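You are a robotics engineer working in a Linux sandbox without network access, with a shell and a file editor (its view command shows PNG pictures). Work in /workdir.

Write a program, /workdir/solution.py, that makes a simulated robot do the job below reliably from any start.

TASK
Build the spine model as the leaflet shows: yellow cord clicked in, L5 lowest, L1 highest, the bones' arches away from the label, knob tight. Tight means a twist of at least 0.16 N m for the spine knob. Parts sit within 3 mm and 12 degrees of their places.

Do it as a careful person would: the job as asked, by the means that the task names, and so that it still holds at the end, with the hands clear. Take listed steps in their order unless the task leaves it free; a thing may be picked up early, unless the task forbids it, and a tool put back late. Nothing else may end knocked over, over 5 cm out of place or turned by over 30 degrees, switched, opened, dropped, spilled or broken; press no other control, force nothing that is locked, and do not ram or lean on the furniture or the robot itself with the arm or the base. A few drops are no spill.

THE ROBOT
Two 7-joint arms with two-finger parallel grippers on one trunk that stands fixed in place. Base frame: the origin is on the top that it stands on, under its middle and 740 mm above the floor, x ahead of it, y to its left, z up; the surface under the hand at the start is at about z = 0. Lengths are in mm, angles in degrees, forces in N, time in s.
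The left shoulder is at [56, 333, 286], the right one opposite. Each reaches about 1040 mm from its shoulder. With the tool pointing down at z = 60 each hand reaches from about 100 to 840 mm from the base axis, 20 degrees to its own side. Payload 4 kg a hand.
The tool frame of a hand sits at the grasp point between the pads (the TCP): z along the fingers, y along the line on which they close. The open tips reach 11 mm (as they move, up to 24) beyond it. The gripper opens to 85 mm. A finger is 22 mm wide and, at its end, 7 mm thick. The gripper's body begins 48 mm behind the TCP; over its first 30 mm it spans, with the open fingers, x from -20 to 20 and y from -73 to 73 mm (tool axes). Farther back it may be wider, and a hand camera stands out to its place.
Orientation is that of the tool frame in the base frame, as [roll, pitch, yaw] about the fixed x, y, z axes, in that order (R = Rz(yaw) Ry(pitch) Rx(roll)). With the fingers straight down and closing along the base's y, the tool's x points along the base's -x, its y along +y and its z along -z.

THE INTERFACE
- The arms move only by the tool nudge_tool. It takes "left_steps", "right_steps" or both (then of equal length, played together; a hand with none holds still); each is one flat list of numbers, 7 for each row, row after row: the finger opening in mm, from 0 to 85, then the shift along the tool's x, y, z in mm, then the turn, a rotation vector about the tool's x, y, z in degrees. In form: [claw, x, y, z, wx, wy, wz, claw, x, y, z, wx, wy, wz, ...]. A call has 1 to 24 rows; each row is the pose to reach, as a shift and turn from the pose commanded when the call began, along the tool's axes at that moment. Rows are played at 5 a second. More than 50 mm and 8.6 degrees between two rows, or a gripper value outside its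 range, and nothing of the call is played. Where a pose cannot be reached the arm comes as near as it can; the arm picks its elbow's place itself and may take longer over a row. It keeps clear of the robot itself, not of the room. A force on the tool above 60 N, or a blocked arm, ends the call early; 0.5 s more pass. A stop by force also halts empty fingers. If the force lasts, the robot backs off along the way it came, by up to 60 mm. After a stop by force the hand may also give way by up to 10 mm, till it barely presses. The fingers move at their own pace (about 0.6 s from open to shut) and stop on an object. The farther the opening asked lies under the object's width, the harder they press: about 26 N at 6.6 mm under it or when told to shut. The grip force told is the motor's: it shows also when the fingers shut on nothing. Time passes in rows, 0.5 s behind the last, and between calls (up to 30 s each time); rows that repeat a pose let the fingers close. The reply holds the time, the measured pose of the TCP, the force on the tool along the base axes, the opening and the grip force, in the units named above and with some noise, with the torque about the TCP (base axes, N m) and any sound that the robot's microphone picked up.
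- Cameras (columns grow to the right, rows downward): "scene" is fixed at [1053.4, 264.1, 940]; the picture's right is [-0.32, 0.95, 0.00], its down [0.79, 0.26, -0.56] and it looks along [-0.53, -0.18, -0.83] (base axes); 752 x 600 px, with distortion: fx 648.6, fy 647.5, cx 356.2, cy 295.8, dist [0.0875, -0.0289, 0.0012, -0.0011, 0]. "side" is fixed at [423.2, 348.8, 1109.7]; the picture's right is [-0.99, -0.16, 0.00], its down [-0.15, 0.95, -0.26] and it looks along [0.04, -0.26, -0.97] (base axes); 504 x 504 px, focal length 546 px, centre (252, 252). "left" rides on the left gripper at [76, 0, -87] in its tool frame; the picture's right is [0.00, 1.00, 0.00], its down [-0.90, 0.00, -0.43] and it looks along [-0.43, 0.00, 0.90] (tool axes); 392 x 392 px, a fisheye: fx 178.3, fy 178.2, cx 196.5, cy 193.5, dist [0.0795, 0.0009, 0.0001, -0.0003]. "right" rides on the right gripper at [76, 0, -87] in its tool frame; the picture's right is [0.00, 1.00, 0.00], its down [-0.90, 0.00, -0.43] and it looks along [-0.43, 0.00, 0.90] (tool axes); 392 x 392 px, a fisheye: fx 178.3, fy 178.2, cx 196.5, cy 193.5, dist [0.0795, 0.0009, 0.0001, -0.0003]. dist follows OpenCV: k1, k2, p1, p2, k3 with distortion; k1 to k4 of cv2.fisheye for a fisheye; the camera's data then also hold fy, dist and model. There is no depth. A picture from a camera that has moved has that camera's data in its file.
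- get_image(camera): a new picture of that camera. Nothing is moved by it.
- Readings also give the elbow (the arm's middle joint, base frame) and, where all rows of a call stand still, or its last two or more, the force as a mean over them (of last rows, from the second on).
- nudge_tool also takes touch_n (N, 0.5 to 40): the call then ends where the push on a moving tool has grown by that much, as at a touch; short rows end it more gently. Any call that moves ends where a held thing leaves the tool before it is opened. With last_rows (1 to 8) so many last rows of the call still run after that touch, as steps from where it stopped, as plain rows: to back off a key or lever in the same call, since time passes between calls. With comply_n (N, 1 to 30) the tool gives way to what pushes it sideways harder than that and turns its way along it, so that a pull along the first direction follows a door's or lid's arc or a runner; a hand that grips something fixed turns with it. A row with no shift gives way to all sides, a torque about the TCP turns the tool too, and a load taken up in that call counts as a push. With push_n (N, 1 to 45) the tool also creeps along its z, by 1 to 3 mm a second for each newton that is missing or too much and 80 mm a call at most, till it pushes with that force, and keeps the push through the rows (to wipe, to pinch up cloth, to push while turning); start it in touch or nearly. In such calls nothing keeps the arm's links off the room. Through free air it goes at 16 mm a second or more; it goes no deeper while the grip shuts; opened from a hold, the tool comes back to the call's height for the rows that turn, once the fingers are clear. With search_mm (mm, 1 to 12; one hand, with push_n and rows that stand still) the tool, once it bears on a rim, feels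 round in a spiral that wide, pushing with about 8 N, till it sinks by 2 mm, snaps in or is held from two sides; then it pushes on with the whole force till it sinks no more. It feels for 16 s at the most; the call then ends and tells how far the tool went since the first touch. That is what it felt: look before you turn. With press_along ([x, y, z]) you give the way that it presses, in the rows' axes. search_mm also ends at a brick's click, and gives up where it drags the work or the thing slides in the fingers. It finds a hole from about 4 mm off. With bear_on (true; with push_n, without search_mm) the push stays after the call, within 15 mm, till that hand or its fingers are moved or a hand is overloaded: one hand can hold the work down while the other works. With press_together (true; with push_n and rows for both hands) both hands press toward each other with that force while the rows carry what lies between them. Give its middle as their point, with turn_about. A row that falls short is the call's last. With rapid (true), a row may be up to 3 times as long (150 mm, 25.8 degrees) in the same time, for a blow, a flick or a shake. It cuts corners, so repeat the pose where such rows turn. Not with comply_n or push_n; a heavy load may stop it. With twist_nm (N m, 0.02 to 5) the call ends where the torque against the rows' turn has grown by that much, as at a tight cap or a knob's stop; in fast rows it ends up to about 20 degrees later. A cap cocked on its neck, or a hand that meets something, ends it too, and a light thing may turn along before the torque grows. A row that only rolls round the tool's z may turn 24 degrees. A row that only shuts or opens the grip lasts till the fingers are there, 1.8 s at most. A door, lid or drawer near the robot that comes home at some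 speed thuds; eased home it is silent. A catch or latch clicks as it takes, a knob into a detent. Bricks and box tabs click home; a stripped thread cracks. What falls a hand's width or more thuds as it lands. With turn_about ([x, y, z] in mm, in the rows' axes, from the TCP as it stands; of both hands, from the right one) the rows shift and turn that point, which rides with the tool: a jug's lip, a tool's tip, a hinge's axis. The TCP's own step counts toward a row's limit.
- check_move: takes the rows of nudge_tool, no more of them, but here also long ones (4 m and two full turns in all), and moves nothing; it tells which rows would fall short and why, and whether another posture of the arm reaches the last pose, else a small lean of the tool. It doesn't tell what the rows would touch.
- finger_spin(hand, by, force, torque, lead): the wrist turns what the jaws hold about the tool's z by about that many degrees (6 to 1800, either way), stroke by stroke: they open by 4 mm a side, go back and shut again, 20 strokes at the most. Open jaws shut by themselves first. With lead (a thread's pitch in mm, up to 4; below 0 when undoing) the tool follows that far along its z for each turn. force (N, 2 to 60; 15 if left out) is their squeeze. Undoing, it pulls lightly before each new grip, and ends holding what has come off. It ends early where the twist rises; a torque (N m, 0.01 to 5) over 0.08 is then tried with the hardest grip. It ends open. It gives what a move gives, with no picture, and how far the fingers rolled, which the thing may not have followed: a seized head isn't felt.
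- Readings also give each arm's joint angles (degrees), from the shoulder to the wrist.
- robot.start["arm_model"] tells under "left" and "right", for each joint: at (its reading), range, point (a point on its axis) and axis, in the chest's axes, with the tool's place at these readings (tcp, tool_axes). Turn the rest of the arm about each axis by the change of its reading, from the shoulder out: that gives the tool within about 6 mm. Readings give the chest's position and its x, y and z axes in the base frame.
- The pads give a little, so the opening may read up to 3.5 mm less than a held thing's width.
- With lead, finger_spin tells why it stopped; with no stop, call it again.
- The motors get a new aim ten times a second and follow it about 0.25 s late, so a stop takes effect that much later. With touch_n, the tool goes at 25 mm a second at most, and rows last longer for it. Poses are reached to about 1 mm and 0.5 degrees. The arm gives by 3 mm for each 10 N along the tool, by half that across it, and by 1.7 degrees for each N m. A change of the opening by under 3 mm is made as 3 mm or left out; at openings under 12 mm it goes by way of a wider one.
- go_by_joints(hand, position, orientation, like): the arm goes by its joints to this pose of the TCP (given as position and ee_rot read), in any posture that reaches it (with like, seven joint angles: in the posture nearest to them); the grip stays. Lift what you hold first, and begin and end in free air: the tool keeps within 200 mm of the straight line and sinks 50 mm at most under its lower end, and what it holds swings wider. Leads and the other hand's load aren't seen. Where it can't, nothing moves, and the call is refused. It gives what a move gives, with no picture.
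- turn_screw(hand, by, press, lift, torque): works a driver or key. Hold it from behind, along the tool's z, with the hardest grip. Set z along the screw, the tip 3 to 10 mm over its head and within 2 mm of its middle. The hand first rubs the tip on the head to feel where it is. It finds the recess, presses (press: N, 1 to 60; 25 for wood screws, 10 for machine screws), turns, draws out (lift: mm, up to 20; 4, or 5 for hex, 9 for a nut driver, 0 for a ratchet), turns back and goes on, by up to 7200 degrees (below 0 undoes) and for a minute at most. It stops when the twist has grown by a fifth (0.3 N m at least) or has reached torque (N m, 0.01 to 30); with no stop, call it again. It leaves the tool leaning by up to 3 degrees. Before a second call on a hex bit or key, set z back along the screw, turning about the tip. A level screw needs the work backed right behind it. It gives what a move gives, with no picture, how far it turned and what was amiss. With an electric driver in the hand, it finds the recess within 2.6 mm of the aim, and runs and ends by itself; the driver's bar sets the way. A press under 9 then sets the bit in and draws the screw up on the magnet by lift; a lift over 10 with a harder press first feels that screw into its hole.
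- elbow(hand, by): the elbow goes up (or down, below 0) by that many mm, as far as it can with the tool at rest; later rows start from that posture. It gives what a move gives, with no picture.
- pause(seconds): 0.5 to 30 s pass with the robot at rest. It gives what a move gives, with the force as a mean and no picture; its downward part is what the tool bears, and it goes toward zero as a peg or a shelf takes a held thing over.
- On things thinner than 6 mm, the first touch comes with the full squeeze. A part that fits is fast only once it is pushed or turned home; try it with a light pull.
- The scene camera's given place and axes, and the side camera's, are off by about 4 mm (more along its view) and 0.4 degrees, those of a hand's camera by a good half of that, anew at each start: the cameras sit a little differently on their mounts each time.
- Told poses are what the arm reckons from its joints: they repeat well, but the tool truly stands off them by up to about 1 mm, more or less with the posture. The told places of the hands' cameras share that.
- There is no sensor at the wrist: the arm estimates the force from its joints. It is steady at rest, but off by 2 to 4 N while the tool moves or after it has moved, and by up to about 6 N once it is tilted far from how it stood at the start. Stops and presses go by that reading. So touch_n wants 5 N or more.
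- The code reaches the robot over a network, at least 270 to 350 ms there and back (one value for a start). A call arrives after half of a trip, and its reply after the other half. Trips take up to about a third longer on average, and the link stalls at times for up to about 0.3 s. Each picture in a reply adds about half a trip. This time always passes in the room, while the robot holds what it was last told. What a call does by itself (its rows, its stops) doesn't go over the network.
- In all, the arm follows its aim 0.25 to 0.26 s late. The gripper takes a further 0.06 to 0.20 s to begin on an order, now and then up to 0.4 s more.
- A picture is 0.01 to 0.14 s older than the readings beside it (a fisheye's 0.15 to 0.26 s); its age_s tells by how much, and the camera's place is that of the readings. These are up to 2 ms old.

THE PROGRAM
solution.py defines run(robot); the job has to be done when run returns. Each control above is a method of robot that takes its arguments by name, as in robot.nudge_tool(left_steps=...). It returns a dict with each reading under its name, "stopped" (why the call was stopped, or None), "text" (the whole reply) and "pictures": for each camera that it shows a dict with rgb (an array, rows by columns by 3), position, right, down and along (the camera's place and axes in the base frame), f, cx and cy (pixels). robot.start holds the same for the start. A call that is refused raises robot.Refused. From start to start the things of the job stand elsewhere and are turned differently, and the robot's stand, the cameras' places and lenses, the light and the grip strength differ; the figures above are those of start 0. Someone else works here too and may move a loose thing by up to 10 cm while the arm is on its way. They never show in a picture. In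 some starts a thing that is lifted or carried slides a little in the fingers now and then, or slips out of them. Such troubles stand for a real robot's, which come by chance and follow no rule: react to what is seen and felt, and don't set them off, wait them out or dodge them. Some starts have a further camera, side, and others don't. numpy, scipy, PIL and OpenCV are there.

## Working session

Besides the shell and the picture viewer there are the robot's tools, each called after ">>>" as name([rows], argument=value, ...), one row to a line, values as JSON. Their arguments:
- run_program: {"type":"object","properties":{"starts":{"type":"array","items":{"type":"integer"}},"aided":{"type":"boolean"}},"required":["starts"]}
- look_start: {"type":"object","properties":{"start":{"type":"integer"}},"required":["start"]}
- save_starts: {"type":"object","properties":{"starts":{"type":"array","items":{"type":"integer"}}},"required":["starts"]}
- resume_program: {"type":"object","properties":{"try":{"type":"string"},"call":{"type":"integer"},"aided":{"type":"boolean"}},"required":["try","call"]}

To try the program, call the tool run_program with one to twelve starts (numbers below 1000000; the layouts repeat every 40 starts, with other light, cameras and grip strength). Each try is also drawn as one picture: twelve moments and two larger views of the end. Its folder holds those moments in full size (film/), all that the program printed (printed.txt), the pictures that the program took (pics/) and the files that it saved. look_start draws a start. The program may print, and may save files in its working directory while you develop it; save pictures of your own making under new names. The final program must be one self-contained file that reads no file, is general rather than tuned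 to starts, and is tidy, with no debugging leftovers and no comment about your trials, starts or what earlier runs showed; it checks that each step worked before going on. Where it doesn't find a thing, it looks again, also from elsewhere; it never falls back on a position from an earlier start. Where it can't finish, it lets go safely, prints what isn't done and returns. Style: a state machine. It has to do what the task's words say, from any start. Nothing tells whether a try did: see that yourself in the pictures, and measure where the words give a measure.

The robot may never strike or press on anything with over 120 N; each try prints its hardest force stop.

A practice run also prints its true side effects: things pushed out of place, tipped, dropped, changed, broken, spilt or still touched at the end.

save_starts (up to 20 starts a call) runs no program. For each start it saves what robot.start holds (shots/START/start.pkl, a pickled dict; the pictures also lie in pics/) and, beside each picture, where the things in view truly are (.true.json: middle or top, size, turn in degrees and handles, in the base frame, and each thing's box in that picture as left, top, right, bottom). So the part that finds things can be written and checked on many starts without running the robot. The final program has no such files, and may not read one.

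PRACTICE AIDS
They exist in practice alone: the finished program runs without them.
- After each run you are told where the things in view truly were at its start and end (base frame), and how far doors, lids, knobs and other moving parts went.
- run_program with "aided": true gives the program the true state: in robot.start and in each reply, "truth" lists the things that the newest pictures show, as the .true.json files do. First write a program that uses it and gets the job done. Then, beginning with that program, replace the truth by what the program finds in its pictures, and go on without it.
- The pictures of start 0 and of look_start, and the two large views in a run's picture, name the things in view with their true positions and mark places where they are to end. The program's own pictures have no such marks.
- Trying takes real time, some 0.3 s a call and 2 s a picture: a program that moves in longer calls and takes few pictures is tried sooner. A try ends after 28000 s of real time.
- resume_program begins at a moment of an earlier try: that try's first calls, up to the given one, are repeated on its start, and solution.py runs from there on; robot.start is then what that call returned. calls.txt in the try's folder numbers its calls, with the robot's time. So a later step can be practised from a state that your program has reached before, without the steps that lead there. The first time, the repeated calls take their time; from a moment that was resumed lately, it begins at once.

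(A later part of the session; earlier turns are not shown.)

View /workdir/v/m.png

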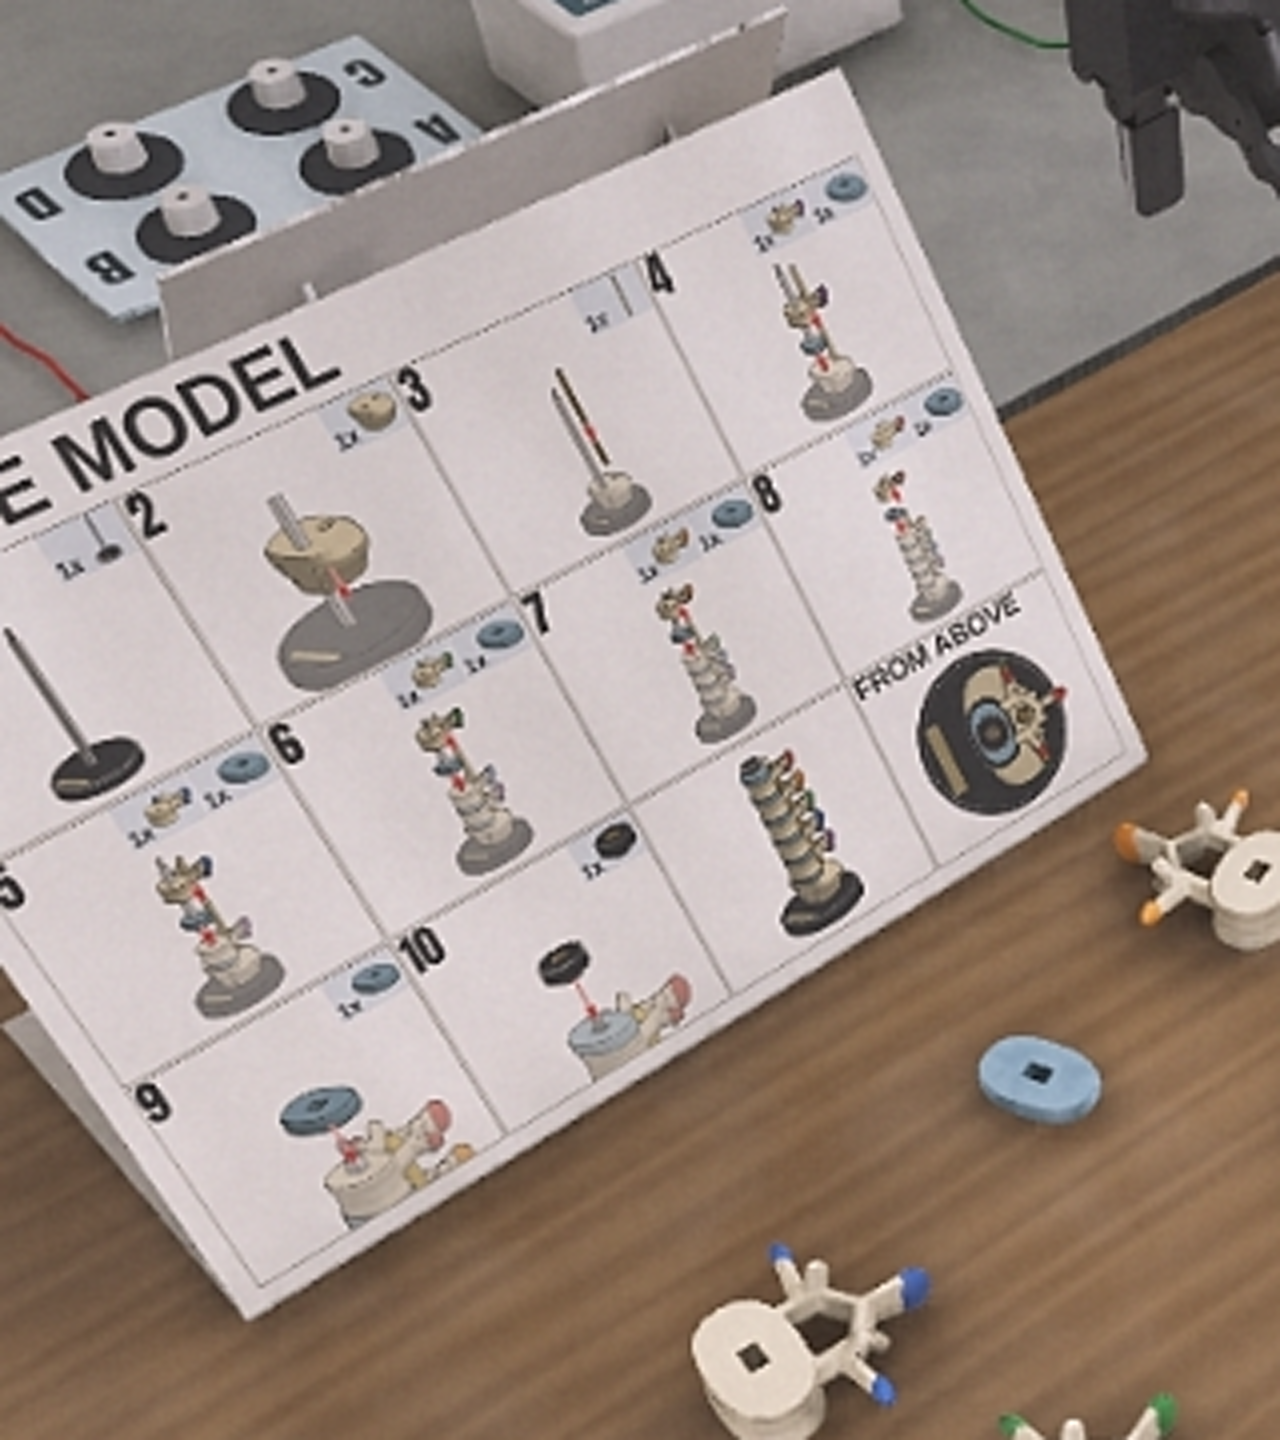

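```bash
cd /workdir; cat > stats.py <<'E'
import json,glob,pickle,numpy as np
def truth(s):
    T={}
    for f in glob.glob(f'/workdir/shots/{s}/pics/*.true.json'):
        for t in json.load(open(f))['things']:
            T[(t['name'],tuple(t['centre']))]=t
    return list(T.values())
if __name__=='__main__':
  import matplotlib; matplotlib.use('Agg'); import matplotlib.pyplot as plt
E
python3 - <<'E'
import sys; sys.path.insert(0,'/workdir')
from stats import *
A={}
for s in range(40):
    T=truth(s); d=pickle.load(open(f'shots/{s}/start.pkl','rb'))
    st=[t for t in T if t['name']=='spine stand'][0]
    far=max(min(np.hypot(t['centre'][0]-60,t['centre'][1]-y) for y in (330,-330)) for t in T if t['name']=='vertebra')
    print(s,'side' in d['pictures'],[int(v) for v in st['centre'][:2]],'label',int((st['yaw']-90+180)%360-180),'far',int(far),d['chest position'], len([t for t in T if t['name']=='spinal disc']), sorted(set(t['name'] for t in T)-{'spine stand','sacrum','yellow nerve cord','spine knob','leaflet','vertebra','spinal disc','cord block'}))
    for t in T: A.setdefault(t['name'],[]).append(t['centre']+[t['yaw'],t['tilt']])
for k,v in A.items():
    v=np.array(v); print(k,v.min(0),v.max(0))
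E
```

```text
0 True [375, 121] label -172 far 868 [0.0, -0.1, 285.7] 6 []
1 True [445, 24] label -173 far 827 [-0.1, -0.1, 285.8] 6 []
2 True [536, 45] label 10 far 969 [0.1, 0.0, 286.0] 6 []
3 True [340, -75] label 9 far 796 [-0.1, -0.1, 285.8] 6 []
4 True [559, 190] label -172 far 845 [0.0, 0.1, 286.0] 6 []
5 True [438, 188] label 164 far 862 [-0.0, -0.1, 285.8] 6 []
6 True [429, -26] label 88 far 852 [0.1, 0.1, 285.7] 6 []
7 True [488, 38] label 99 far 822 [-0.0, -0.0, 285.9] 6 []
8 True [422, 29] label 91 far 784 [0.0, -0.0, 285.9] 6 []
9 True [239, 213] label -68 far 886 [-0.1, -0.1, 285.7] 6 []
10 True [440, 30] label 90 far 742 [0.1, -0.0, 285.8] 6 []
11 True [443, 164] label 49 far 837 [-0.2, 0.2, 285.8] 6 []
12 True [391, 104] label 3 far 687 [0.0, 0.1, 285.9] 6 []
13 True [472, 34] label 87 far 869 [-0.2, -0.2, 285.7] 6 []
14 True [418, 12] label 87 far 748 [0.1, 0.1, 285.7] 6 []
15 True [437, 22] label 86 far 842 [-0.2, 0.0, 285.8] 6 []
16 True [427, 0] label 89 far 876 [-0.0, -0.0, 285.8] 6 []
17 True [394, 31] label 91 far 734 [0.0, 0.1, 285.8] 6 []
18 True [455, 10] label 109 far 942 [-0.1, 0.1, 285.8] 6 []
19 True [442, 39] label 85 far 883 [-0.0, 0.2, 285.7] 6 []
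20 True [579, 5] label -101 far 808 [-0.0, 0.1, 285.8] 6 []
21 True [425, 12] label 111 far 872 [0.1, -0.0, 285.5] 6 []
22 True [434, -3] label 72 far 921 [-0.1, 0.1, 285.8] 6 []
23 True [444, -47] label 1 far 875 [-0.0, 0.1, 285.9] 6 []
24 True [596, 10] label -6 far 861 [-0.1, -0.0, 285.8] 6 []
25 True [469, 44] label 94 far 931 [0.1, -0.0, 285.8] 6 []
26 True [532, 163] label 122 far 929 [0.0, 0.1, 285.9] 6 []
27 True [474, -65] label -87 far 931 [-0.1, -0.1, 286.0] 6 []
28 True [436, 33] label 97 far 830 [-0.0, 0.1, 285.7] 6 []
29 True [508, 27] label 88 far 870 [-0.1, 0.1, 285.9] 6 []
30 True [467, 32] label 89 far 791 [-0.1, 0.0, 285.8] 6 []
31 True [437, 191] label 9 far 853 [-0.0, -0.1, 285.8] 6 []
32 True [452, 39] label 78 far 789 [-0.0, 0.1, 285.7] 6 ['lead chart']
33 True [447, 27] label 92 far 852 [-0.2, 0.0, 285.7] 6 []
34 True [445, 35] label -13 far 752 [-0.0, 0.0, 285.8] 6 []
35 True [416, 23] label 94 far 825 [0.1, 0.2, 285.7] 6 []
36 True [436, 36] label -169 far 857 [0.1, 0.0, 285.9] 6 []
37 True [418, 103] label 0 far 794 [-0.1, 0.0, 285.9] 6 []
38 True [462, 22] label 97 far 920 [-0.2, -0.1, 286.0] 6 []
39 True [418, 26] label 93 far 821 [-0.1, -0.0, 285.8] 6 []
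spine stand [ 239.  -75.  121. -179.    0.] [596. 213. 121. 180.   0.]
sacrum [  80. -240.   18. -172.    0.] [515. 264.  18. 177.   0.]
spinal disc [  40. -244.    5. -179.    0.] [661. 318.   5. 179.   0.]
vertebra [ 284. -134.   15. -180.    0.] [994. 283.  15. 180.   0.]
yellow nerve cord [ 122. -192.   96. -125.    0.] [305.  51.  96. -59.   0.]
spine knob [ 104. -205.    8. -168.    0.] [421. 312.   8. 177.   0.]
leaflet [ 613. -304.  133. -180.    0.] [ 755. -242.  133.  180.    0.]
cord block [ 145. -172.   16. -177.    0.] [298.  43.  16. 176.   0.]
lead chart [ 540. -559.   89.    0.    0.] [ 540. -559.   89.    0.    0.]
```

```bash
cd /workdir; cat > lib0.py <<'E'
import numpy as np, pickle, os
from scipy.spatial.transform import Rotation as Rot
def Rz(a): return Rot.from_euler('z',a,degrees=True).as_matrix()
def Ry(a): return Rot.from_euler('y',a,degrees=True).as_matrix()
def Rx(a): return Rot.from_euler('x',a,degrees=True).as_matrix()
DOWN=np.diag([-1.,1,-1])
def ori(yaw,tilt=0):
    # yaw 0: camera on the -x side; tilt>0 : fingers point toward +x(yaw), camera goes low
    return Rz(yaw)@Ry(-tilt)@DOWN
class B:
    def __init__(s,robot):
        s.r=robot; s.last=robot.start; s.n=0
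        s.w={h:min(85,robot.start[h+'_gripper_width']) for h in('left','right')}
    def pose(s,h):
        return np.array(s.last[h+'_position']),Rot.from_euler('xyz',s.last[h+'_ee_rot'],degrees=True).as_matrix()
    def go(s,h,p,R=None,w=None,step=40,astep=7.5,**kw):
        for it in range(6):
            p0,R0=s.pose(h)
            if R is None: R=R0
            if w is not None: s.w[h]=w
            d=R0.T@(np.array(p,float)-p0); rv=Rot.from_matrix(R0.T@R).as_rotvec(degrees=True)
            n=int(max(1,np.ceil(np.linalg.norm(d)/step),np.ceil(np.linalg.norm(rv)/astep)))
            m=min(n,22)
            rows=[]
            for i in list(range(1,m+1))+[m]:
                rows+=[float(s.w[h])]+list(map(float,d*i/n))+list(map(float,rv*i/n))
            s.last=s.r.nudge_tool(**{h+'_steps':rows},**kw)
            if m==n or s.last['stopped']: break
        return s.last
    def pic(s,c,name=None):
        r=s.r.get_image(camera=c); s.n+=1
        pickle.dump(r,open(f'p_{name or s.n}.pkl','wb')); return r
E
cat > solution.py <<'E'
import sys,os,time
print(os.getcwd(), os.listdir('.'), os.path.exists('/workdir/lib0.py'))
sys.path.insert(0,'/workdir')
from lib0 import *
def run(robot):
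    b=B(robot)
    print(dir(robot))
    t=time.time()
    r=b.go('left',[430,330,330],ori(0)); print(r['text'], r.keys(), list(r['pictures']), time.time()-t)
    r=b.go('right',[584,65,300],ori(0)); 
    r=b.go('right',[584,65,60],ori(0)); print(r['text'])
    t=time.time();r=b.pic('right','vert'); print(r['text'],r.keys(),time.time()-t)
    b.pic('scene','sc')
    b.go('right',[584,65,300],ori(0))
    b.go('right',[375,121,300],ori(0))
    b.go('right',[375,121,265],ori(0)); b.pic('right','rod')
    b.go('right',[375,121,300],ori(0))
    b.go('right',[270,20,300],ori(0))
    b.go('right',[270,20,80],ori(0)); b.pic('right','sac')
    b.go('right',[270,20,300],ori(0))
    b.go('right',[445,-80,300],ori(0))
    b.go('right',[445,-80,40],ori(0)); b.pic('right','disc')
    b.go('right',[445,-80,300],ori(0))
E
```

```text
(no output)
```

>>> run_program(starts=[0], aided=true)

```text
start 0: the program ran to its end; ended at 30 s after 18 calls; force stops 0; side effects: none; picture: runs/003_start0/film.png
truly, at the start (base frame, mm): spine stand middle [375.0, 121.0, 121.0], turned -82.0 degrees; sacrum middle [240.0, 53.0, 18.0], turned -172.0 degrees; spinal disc middle [69.0, 83.0, 5.0], turned -74.0 degrees; vertebra middle [744.0, 7.0, 15.0], turned -169.0 degrees; spinal disc middle [98.0, -134.0, 5.0], turned -164.0 degrees; vertebra middle [582.0, -87.0, 15.0], turned 155.0 degrees; spinal disc middle [153.0, 187.0, 5.0], turned 62.0 degrees; vertebra middle [584.0, 65.0, 15.0], turned 180.0 degrees; spinal disc middle [445.0, -80.0, 5.0], turned 148.0 degrees; vertebra middle [633.0, 202.0, 15.0], turned -12.0 degrees; spinal disc middle [347.0, -183.0, 5.0], turned -108.0 degrees; vertebra middle [871.0, -19.0, 15.0], turned -45.0 degrees;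 spinal disc middle [341.0, 9.0, 5.0], turned -4.0 degrees; yellow nerve cord middle [209.0, -122.0, 96.0], turned -87.0 degrees; spine knob middle [277.0, -28.0, 8.0], turned 160.0 degrees; leaflet middle [657.0, -276.0, 133.0], turned 176.0 degrees
truly, at the end (base frame, mm): spine stand middle [375.0, 121.0, 121.0], turned -82.0 degrees; sacrum middle [240.0, 53.0, 18.0], turned -172.0 degrees; spinal disc middle [69.0, 83.0, 5.0], turned -74.0 degrees; vertebra middle [744.0, 7.0, 15.0], turned -169.0 degrees; spinal disc middle [98.0, -134.0, 5.0], turned -164.0 degrees; vertebra middle [582.0, -87.0, 15.0], turned 155.0 degrees; spinal disc middle [153.0, 187.0, 5.0], turned 62.0 degrees; vertebra middle [584.0, 65.0, 15.0], turned 180.0 degrees; spinal disc middle [445.0, -80.0, 5.0], turned 148.0 degrees; vertebra middle [633.0, 202.0, 15.0], turned -12.0 degrees; spinal disc middle [347.0, -183.0, 5.0], turned -108.0 degrees; vertebra middle [871.0, -19.0, 15.0], turned -45.0 degrees; spinal disc middle [341.0, 9.0, 5.0], turned -4.0 degrees; yellow nerve cord middle [209.0, -122.0, 96.0], turned -87.0 degrees; spine knob middle [277.0, -28.0, 8.0], turned 160.0 degrees; leaflet middle [657.0, -276.0, 133.0], turned 176.0 degrees
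inted.txt', 'pics'] True
['Refused', '__class__', '__delattr__', '__dict__', '__dir__', '__doc__', '__eq__', '__firstlineno__', '__format__', '__ge__', '__getattr__', '__getattribute__', '__getstate__', '__gt__', '__hash__', '__init__', '__init_subclass__', '__le__', '__lt__', '__module__', '__ne__', '__new__', '__reduce__', '__reduce_ex__', '__repr__', '__setattr__', '__sizeof__', '__static_attributes__', '__str__', '__subclasshook__', '__weakref__', '_answer', '_n', 'start']
time: 1.4
left_position: [429.5, 330.1, 330.1]
left_ee_rot: [179.9, 0.1, -179.9]
left_force: [0.7, 0.7, 0.6]
left_ft_torque: [-0.13, 0.06, 0.01]
left_gripper_width: 85.3
left_grip_force: 0.1
left_joint angles: [-54.7, 26.7, -81.9, 91.6, 26.6, 84.8, 151.2]
left_elbow: [156.8, 486.1, 665.1]
right_position: [453.2, -77.1, 316.0]
right_ee_rot: [-180.0, 0.0, 179.9]
right_force: [0.3, 0.0, 0.0]
right_ft_torque: [-0.02, 0.05, 0.0]
right_gripper_width: 85.3
right_grip_force: 0.1
right_joint angles: [16.3, 24.2, -25.6, 76.6, 10.3, 81.5, 138.5]
right_elbow: [225.1, -288.2, 671.0]
left joints allow a turn about the tool's z of: [60.0, -350.0]
chest position: [0.0, -0.1, 285.7]
chest axes: [[1.0, 0.0, 0.0], [0.0, 1.0, 0.0], [0.0, 0.0, 1.0]] dict_keys(['stopped', 'text', 'time', 'left_position', 'left_ee_rot', 'left_force', 'left_ft_torque', 'left_gripper_width', 'left_grip_force', 'left_joint angles', 'left_elbow', 'right_position', 'right_ee_rot', 'right_force', 'right_ft_torque', 'right_gripper_width', 'right_grip_force', 'right_joint angles', 'right_elbow', "left joints allow a turn about the tool's z of", 'chest position', 'chest axes', 'truth', 'pictures']) [] 1.0199763774871826
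time: 6.4
left_position: [429.6, 330.2, 330.0]
left_ee_rot: [179.9, 0.1, -179.9]
left_force: [0.7, 0.6, 0.5]
left_ft_torque: [-0.11, 0.06, 0.03]
left_gripper_width: 85.3
left_grip_force: 0.0
left_joint angles: [-54.6, 26.7, -81.8, 91.6, 26.6, 84.9, 151.2]
left_elbow: [156.8, 486.1, 665.1]
right_position: [583.5, 65.3, 60.0]
right_ee_rot: [-180.0, 0.0, 179.9]
right_force: [-1.2, 0.1, -0.3]
right_ft_torque: [0.11, -0.1, -0.03]
right_gripper_width: 85.3
right_grip_force: 0.1
right_joint angles: [29.4, 62.5, -20.7, 51.7, 19.7, 68.6, 133.2]
right_elbow: [386.9, -153.1, 481.9]
right joints allow a turn about the tool's z of: [340.0, -50.0]
chest position: [0.0, -0.1, 285.7]
chest axes: [[1.0, 0.0, 0.0], [0.0, 1.0, 0.0], [0.0, 0.0, 1.0]]
taken dict_keys(['stopped', 'text', 'taken', 'truth', 'pictures']) 1.4934027194976807
```

```bash
cd /workdir; ls -R runs/003_start0 | head -60; head -c 600 runs/003_start0/printed.txt; cat runs/003_start0/calls.txt | cut -c1-200 | head; python3 -c "
import pickle,cv2,numpy as np,glob
ims=[]
for n in ['vert','rod','sac','disc']:
    r=pickle.load(open(glob.glob(f'runs/003_start0/**/p_{n}.pkl',recursive=True)[0],'rb'))
    im=r['pictures']['right']['rgb']; ims.append(cv2.resize(im,None,fx=2.3,fy=2.3,interpolation=cv2.INTER_CUBIC))
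print(r['truth'][:3], {k:v for k,v in r['pictures']['right'].items() if k!='rgb'})
cv2.imwrite('v/m.png',np.vstack([np.hstack(ims[:2]),np.hstack(ims[2:])])[...,::-1])
"
```

```text
runs/003_start0:
calls.txt
film
film.png
p_disc.pkl
p_rod.pkl
p_sac.pkl
p_sc.pkl
p_vert.pkl
pics
printed.txt
solution.py

runs/003_start0/film:
00_0s.png
01_6s.png
02_6s.png
03_7s.png
04_7s.png
05_13s.png
06_13s.png
07_20s.png
08_20s.png
09_27s.png
10_27s.png
11_30s.png

runs/003_start0/pics:
000_left.json
000_left.png
000_right.json
000_right.png
000_scene.json
000_scene.png
000_side.json
000_side.png
005_right.json
005_right.png
006_scene.json
006_scene.png
011_right.json
011_right.png
016_right.json
016_right.png
021_right.json
021_right.png
/workdir/runs/003_start0 ['.link', 'solution.py', 'printed.txt', 'pics'] True
['Refused', '__class__', '__delattr__', '__dict__', '__dir__', '__doc__', '__eq__', '__firstlineno__', '__format__', '__ge__', '__getattr__', '__getattribute__', '__getstate__', '__gt__', '__hash__', '__init__', '__init_subclass__', '__le__', '__lt__', '__module__', '__ne__', '__new__', '__reduce__', '__reduce_ex__', '__repr__', '__setattr__', '__sizeof__', '__static_attributes__', '__str__', '__subclasshook__', '__weakref__', '_answer', '_n', 'start']
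time: 1.4
left_position: [429.5, 330.1, 330.1]
left_ee_rot: [179.1 1.4 s nudge_tool
2 3.9 s nudge_tool
3 6.4 s nudge_tool
4 6.7 s get_image
5 7.2 s get_image
6 10.2 s nudge_tool
7 12.6 s nudge_tool
8 13.8 s nudge_tool
9 14.2 s get_image
10 15.6 s nudge_tool
[{'name': 'spine stand', 'centre': [375.0, 121.0, 121.0], 'size': [124.0, 124.0, 242.0], 'yaw': -82.0, 'tilt': 0, 'foot_top_z': [0.0, 242.0]}, {'name': 'sacrum', 'centre': [240.0, 53.0, 18.0], 'size': [88.0, 56.0, 36.0], 'yaw': -172.0, 'tilt': 0, 'foot_top_z': [0.0, 36.0]}, {'name': 'spinal disc', 'centre': [69.0, 83.0, 5.0], 'size': [49.0, 33.0, 9.0], 'yaw': -74.0, 'tilt': 0, 'foot_top_z': [0.0, 9.0]}] {'position': array([368.7, -80.1, 126.5]), 'right': array([ 6.e-04,  1.e+00, -8.e-03]), 'down': array([0.9026, 0.0029, 0.4305]), 'along': array([ 0.4305, -0.0074, -0.9026]), 'f': 178.3, 'cx': 196.5, 'cy': 193.5, 'fy': 178.2, 'dist': array([ 0.0795,  0.0009,  0.0001, -0.0003]), 'model': 'fisheye', 'age_s': 0.234}
```

View /workdir/v/m.png

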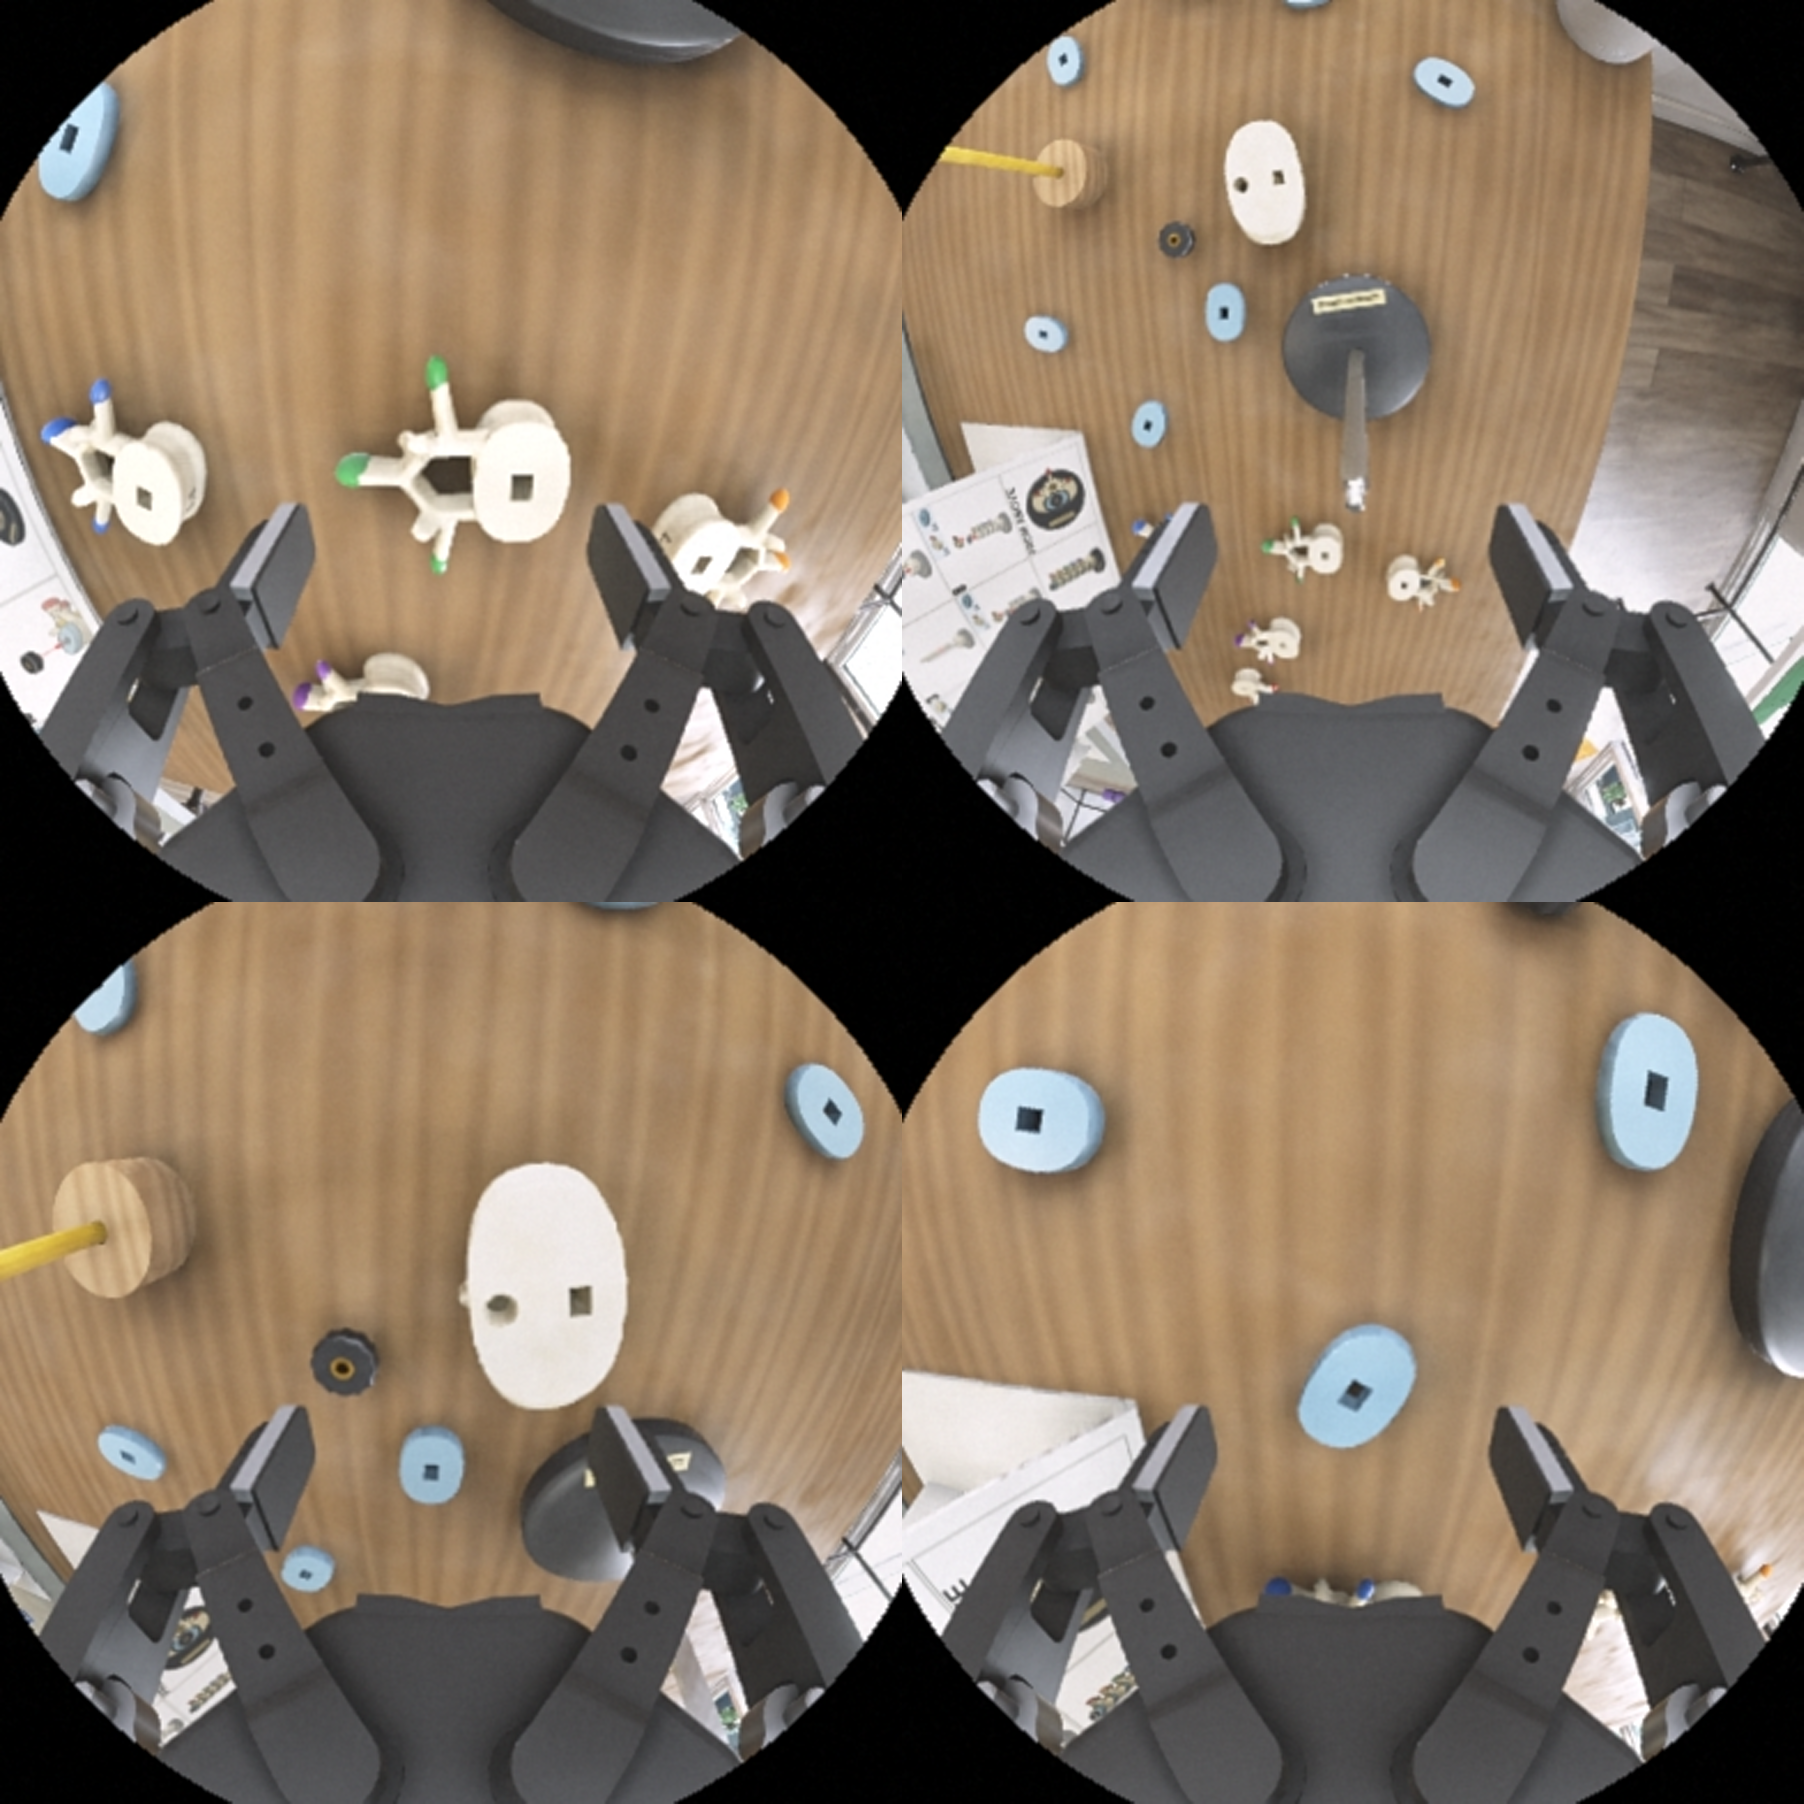

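```bash
cd /workdir; cat >> lib0.py <<'E'
import cv2
def project(c,P):
    P=np.asarray(P,float); d=P-c['position']
    x,y,z=d@c['right'],d@c['down'],d@c['along']
    k=c.get('dist'); fy=c.get('fy',c['f'])
    if c.get('model')=='fisheye':
        r=np.hypot(x,y)+1e-9; t=np.arctan2(r,z); t2=t*t
        s=t*(1+t2*(k[0]+t2*(k[1]+t2*(k[2]+t2*k[3]))))/r
        u,v=x*s,y*s
    else:
        u,v=x/z,y/z
        if k is not None:
            r2=u*u+v*v; s=1+r2*(k[0]+r2*(k[1]+r2*k[4]))
            u,v=u*s+2*k[2]*u*v+k[3]*(r2+2*u*u), v*s+k[2]*(r2+2*v*v)+2*k[3]*u*v
    return np.stack([c['f']*u+c['cx'],fy*v+c['cy']],-1)
def ortho(c,o,ex,ey,hw,hh,res,grid=10):
    a=np.arange(-hw,hw,res); b=np.arange(-hh,hh,res)
    P=np.array(o,float)+a[None,:,None]*np.array(ex,float)-b[:,None,None]*np.array(ey,float)
    uv=project(c,P).astype(np.float32)
    im=cv2.remap(np.ascontiguousarray(c['rgb']),uv[...,0],uv[...,1],cv2.INTER_CUBIC)
    if grid:
        for g in np.arange(-(hw//grid)*grid,hw,grid):
            for h in np.arange(-(hh//grid)*grid,hh,grid):
                cv2.circle(im,(int(round((g+hw)/res)),int(round((h+hh)/res))),2 if (g or h) else 4,(255,0,0),-1)
    return im
def load(run,n):
    import glob
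    r=pickle.load(open(glob.glob(f'/workdir/runs/{run}/p_{n}.pkl')[0],'rb'))
    return list(r['pictures'].values())[0]
def show(ims,cols=3,name='m'):
    H=max(i.shape[0] for i in ims); W=max(i.shape[1] for i in ims)
    rows=(len(ims)+cols-1)//cols
    M=np.zeros((rows*H,cols*W,3),np.uint8)
    for k,i in enumerate(ims):
        if i.ndim==2: i=np.dstack([i]*3)
        M[k//cols*H:k//cols*H+i.shape[0],k%cols*W:k%cols*W+i.shape[1]]=i
    cv2.imwrite(f'/workdir/v/{name}.png',M[...,::-1])
def campose(cam,R): return np.array(cam,float)-R@np.array([76,0,-87.])
E
cat > solution.py <<'E'
import sys,os,time
sys.path.insert(0,'/workdir')
from lib0 import *
def run(robot):
    b=B(robot)
    b.go('left',[430,400,380],ori(0))
    b.go('right',[400,0,400],ori(0))
    # rod tip from the side
    R=ori(90,35)
    b.go('right',campose([375,70,330],R),R)
    b.go('right',campose([375,70,270],R),R); b.pic('right','rod1')
    b.go('right',campose([375,70,330],R),R)
    R=ori(0,35)
    b.go('right',campose([320,121,330],R),R)
    b.go('right',campose([320,121,270],R),R); b.pic('right','rod2'); b.pic('left','grip1')
    b.go('right',campose([320,121,330],R),R)
    R=ori(0,0)
    b.go('right',[400,0,350],R)
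    b.go('right',campose([209,-122-30,330],R),R); b.pic('right','cordtop')
    b.go('right',campose([209,-122-60,330],R),R)
    b.go('right',campose([209,-122-70,200],R),R); b.pic('right','cord1')
    b.go('right',campose([209,-122-70,350],R),R)
    b.go('right',campose([240,0,350],R),R)
    b.go('right',campose([240,0,140],R),R); b.pic('right','sac1')
    b.go('right',campose([240,0,400],R),R)
    for n,p in (('v3',[584,65]),('v4',[582,-87]),('v2',[633,202])):
        b.go('right',campose(p+[400],R),R)
        print(b.go('right',campose(p+[150],R),R)['right_position']); b.pic('right',n)
        b.go('right',campose(p+[400],R),R)
    b.go('right',[500,0,400],R)
    R=ori(-90,60)
    b.go('left',campose([470,230,470],R),R); b.pic('left','grip2'); b.pic('scene','sc')
E
```

```text
(no output)
```

>>> run_program(starts=[0])

```text
start 0: the program ran to its end; ended at 64 s after 38 calls; force stops 0; side effects: none; picture: runs/004_start0/film.png
truly, at the start (base frame, mm): spine stand middle [375.0, 121.0, 121.0], turned -82.0 degrees; sacrum middle [240.0, 53.0, 18.0], turned -172.0 degrees; spinal disc middle [69.0, 83.0, 5.0], turned -74.0 degrees; vertebra middle [744.0, 7.0, 15.0], turned -169.0 degrees; spinal disc middle [98.0, -134.0, 5.0], turned -164.0 degrees; vertebra middle [582.0, -87.0, 15.0], turned 155.0 degrees; spinal disc middle [153.0, 187.0, 5.0], turned 62.0 degrees; vertebra middle [584.0, 65.0, 15.0], turned 180.0 degrees; spinal disc middle [445.0, -80.0, 5.0], turned 148.0 degrees; vertebra middle [633.0, 202.0, 15.0], turned -12.0 degrees; spinal disc middle [347.0, -183.0, 5.0], turned -108.0 degrees; vertebra middle [871.0, -19.0, 15.0], turned -45.0 degrees; spinal disc middle [341.0, 9.0, 5.0], turned -4.0 degrees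; yellow nerve cord middle [209.0, -122.0, 96.0], turned -87.0 degrees; spine knob middle [277.0, -28.0, 8.0], turned 160.0 degrees; leaflet middle [657.0, -276.0, 133.0], turned 176.0 degrees
truly, at the end (base frame, mm): spine stand middle [375.0, 121.0, 121.0], turned -82.0 degrees; sacrum middle [240.0, 53.0, 18.0], turned -172.0 degrees; spinal disc middle [69.0, 83.0, 5.0], turned -74.0 degrees; vertebra middle [744.0, 7.0, 15.0], turned -169.0 degrees; spinal disc middle [98.0, -134.0, 5.0], turned -164.0 degrees; vertebra middle [582.0, -87.0, 15.0], turned 155.0 degrees; spinal disc middle [153.0, 187.0, 5.0], turned 62.0 degrees; vertebra middle [584.0, 65.0, 15.0], turned 180.0 degrees; spinal disc middle [445.0, -80.0, 5.0], turned 148.0 degrees; vertebra middle [633.0, 202.0, 15.0], turned -12.0 degrees; spinal disc middle [347.0, -183.0, 5.0], turned -108.0 degrees; vertebra middle [871.0, -19.0, 15.0], turned -45.0 degrees; spinal disc middle [341.0, 9.0, 5.0], turned -4.0 degrees; yellow nerve cord middle [209.0, -122.0, 96.0], turned -87.0 degrees; spine knob middle [277.0, -28.0, 8.0], turned 160.0 degrees; leaflet middle [657.0, -276.0, 133.0], turned 176.0 degrees
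[659.1, 65.4, 62.5]
[657.2, -87.6, 63.1]
[664.8, -36.2, 278.8]
```

```bash
cd /workdir; python3 -c "
from lib0 import *
L=lambda n:load('004*',n)
X,Y,Z=np.eye(3)
up=lambda n:cv2.resize(L(n)['rgb'],(600,600),interpolation=cv2.INTER_CUBIC)
show([ortho(L('rod1'),[375,121,230],X,Z,30,30,.1),ortho(L('rod2'),[375,121,230],-Y,Z,30,30,.1),ortho(L('cord1'),[209,-122,170],Y,Z,30,30,.1),
ortho(L('sac1'),[240,53,36],X,Y,60,60,.2),ortho(L('v3'),[584,65,30],X,Y,60,60,.2),ortho(L('v4'),[582,-87,30],X,Y,60,60,.2),up('grip1'),up('grip2'),up('cord1')])
"
```

```text
(no output)
```

View /workdir/v/m.png

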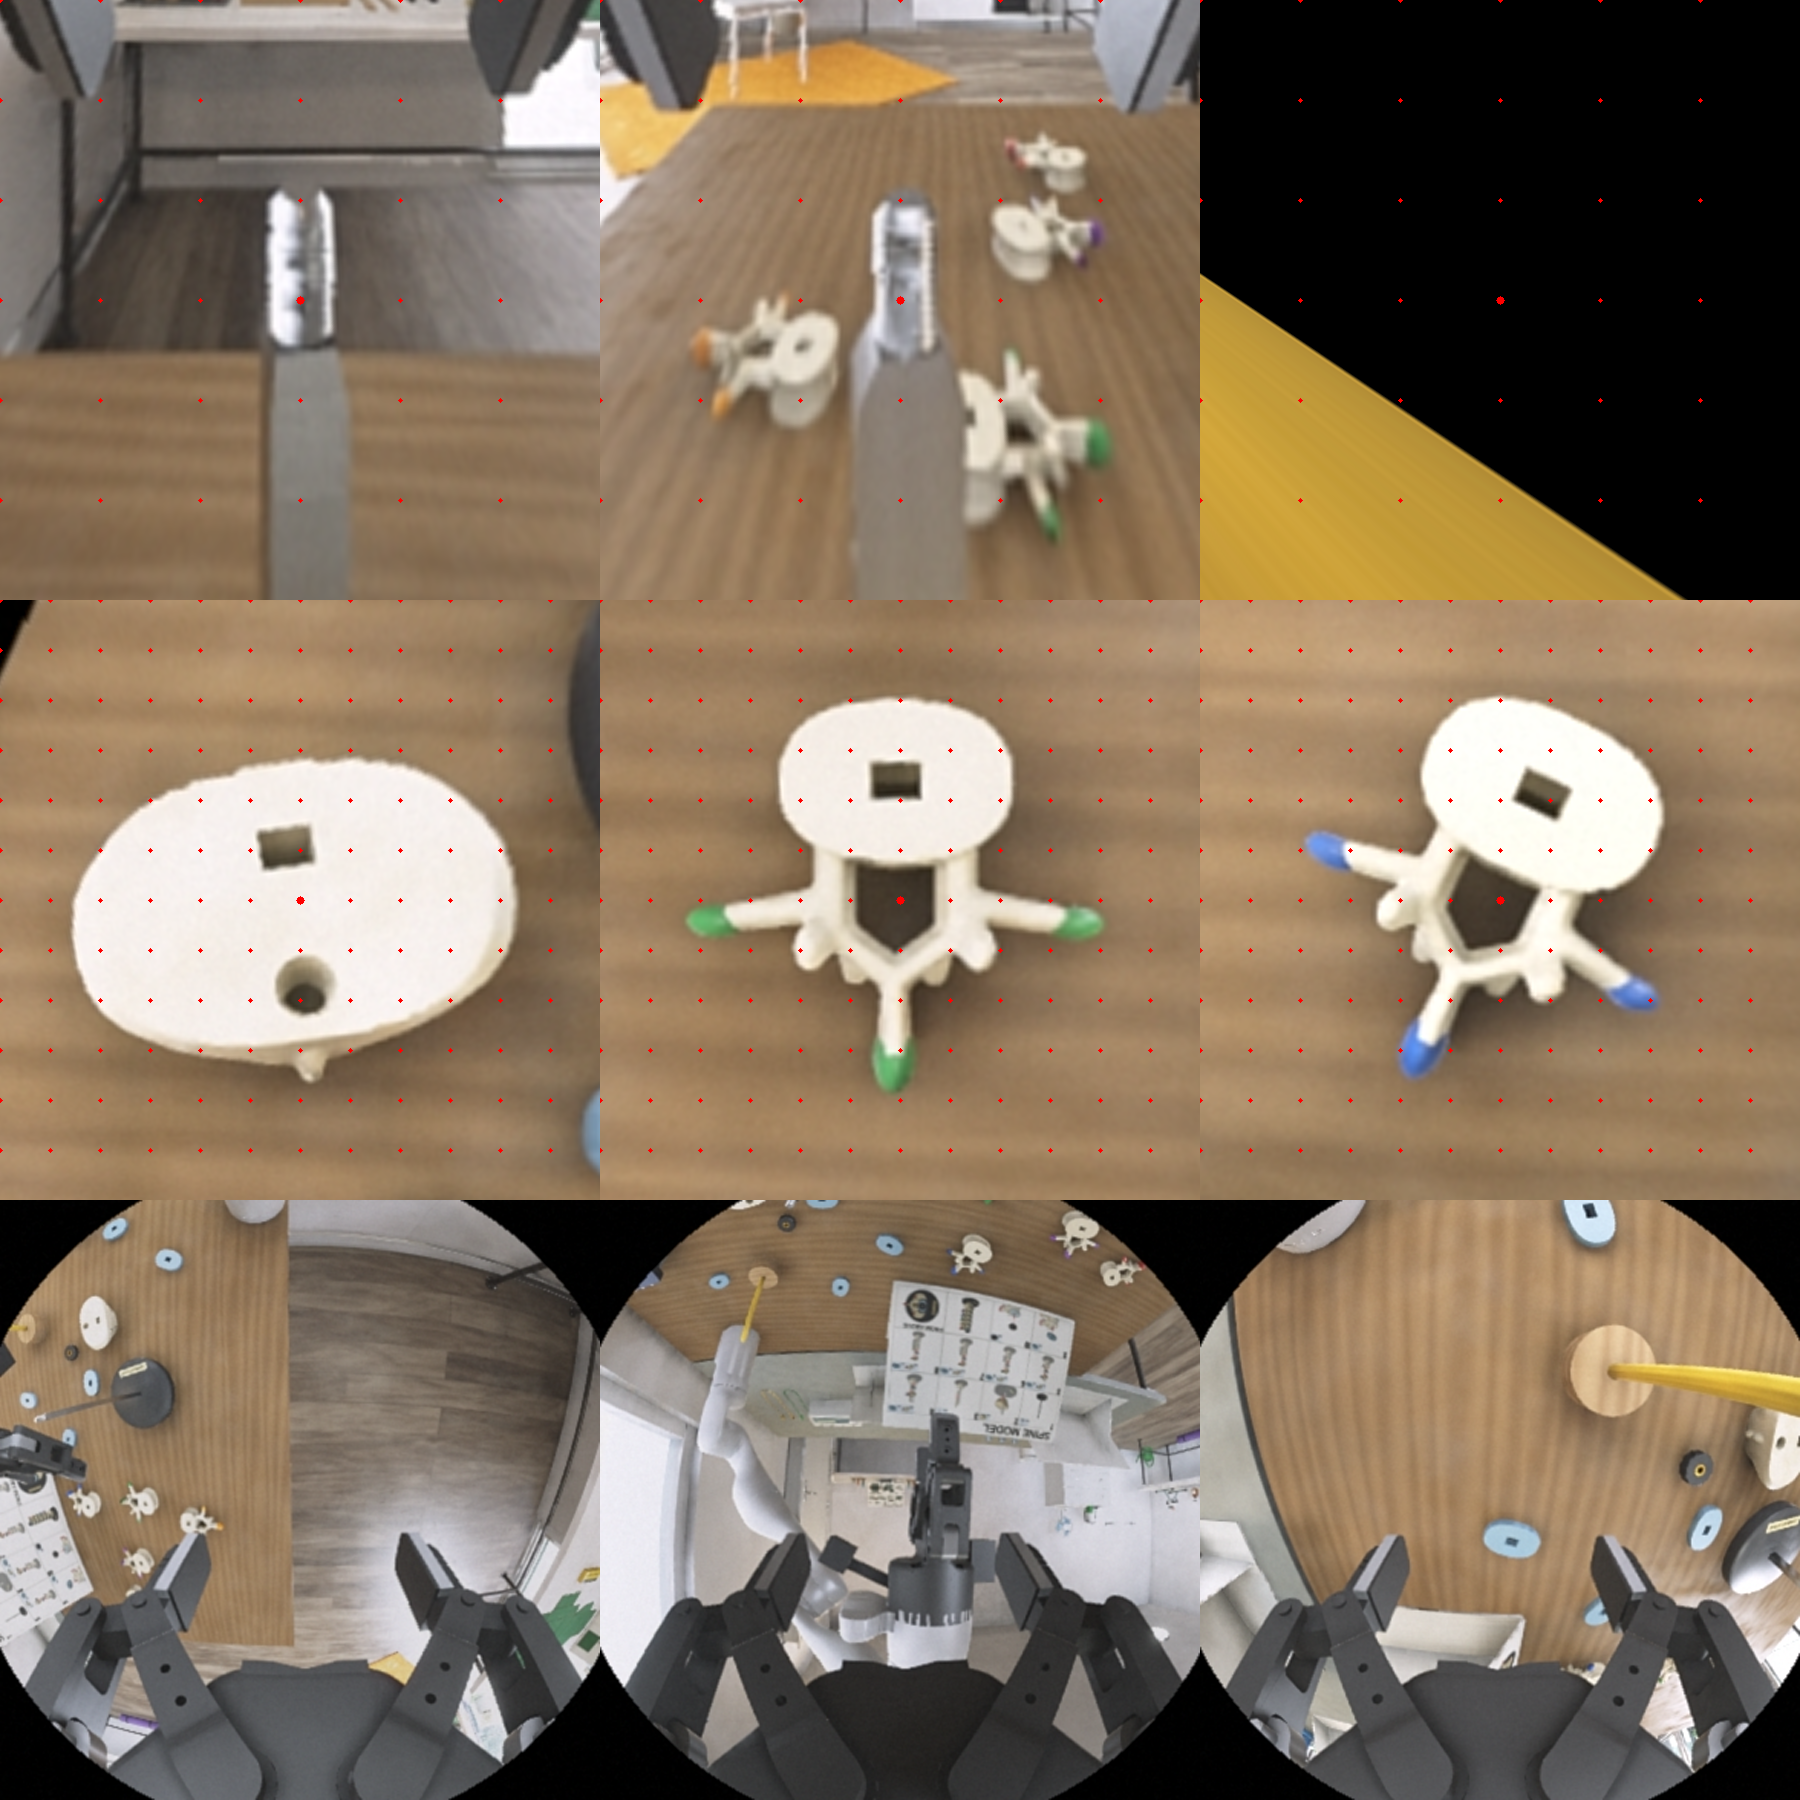

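```bash
cd /workdir; python3 -c "
from lib0 import *
L=lambda n:load('004*',n)
X,Y,Z=np.eye(3)
im=L('sc')
show([ortho(L('grip2'),[500,0,480],X,Z,130,130,.35),ortho(im,[500,0,480],X,Z,130,130,.35)],2)
"
```

```text
(no output)
```

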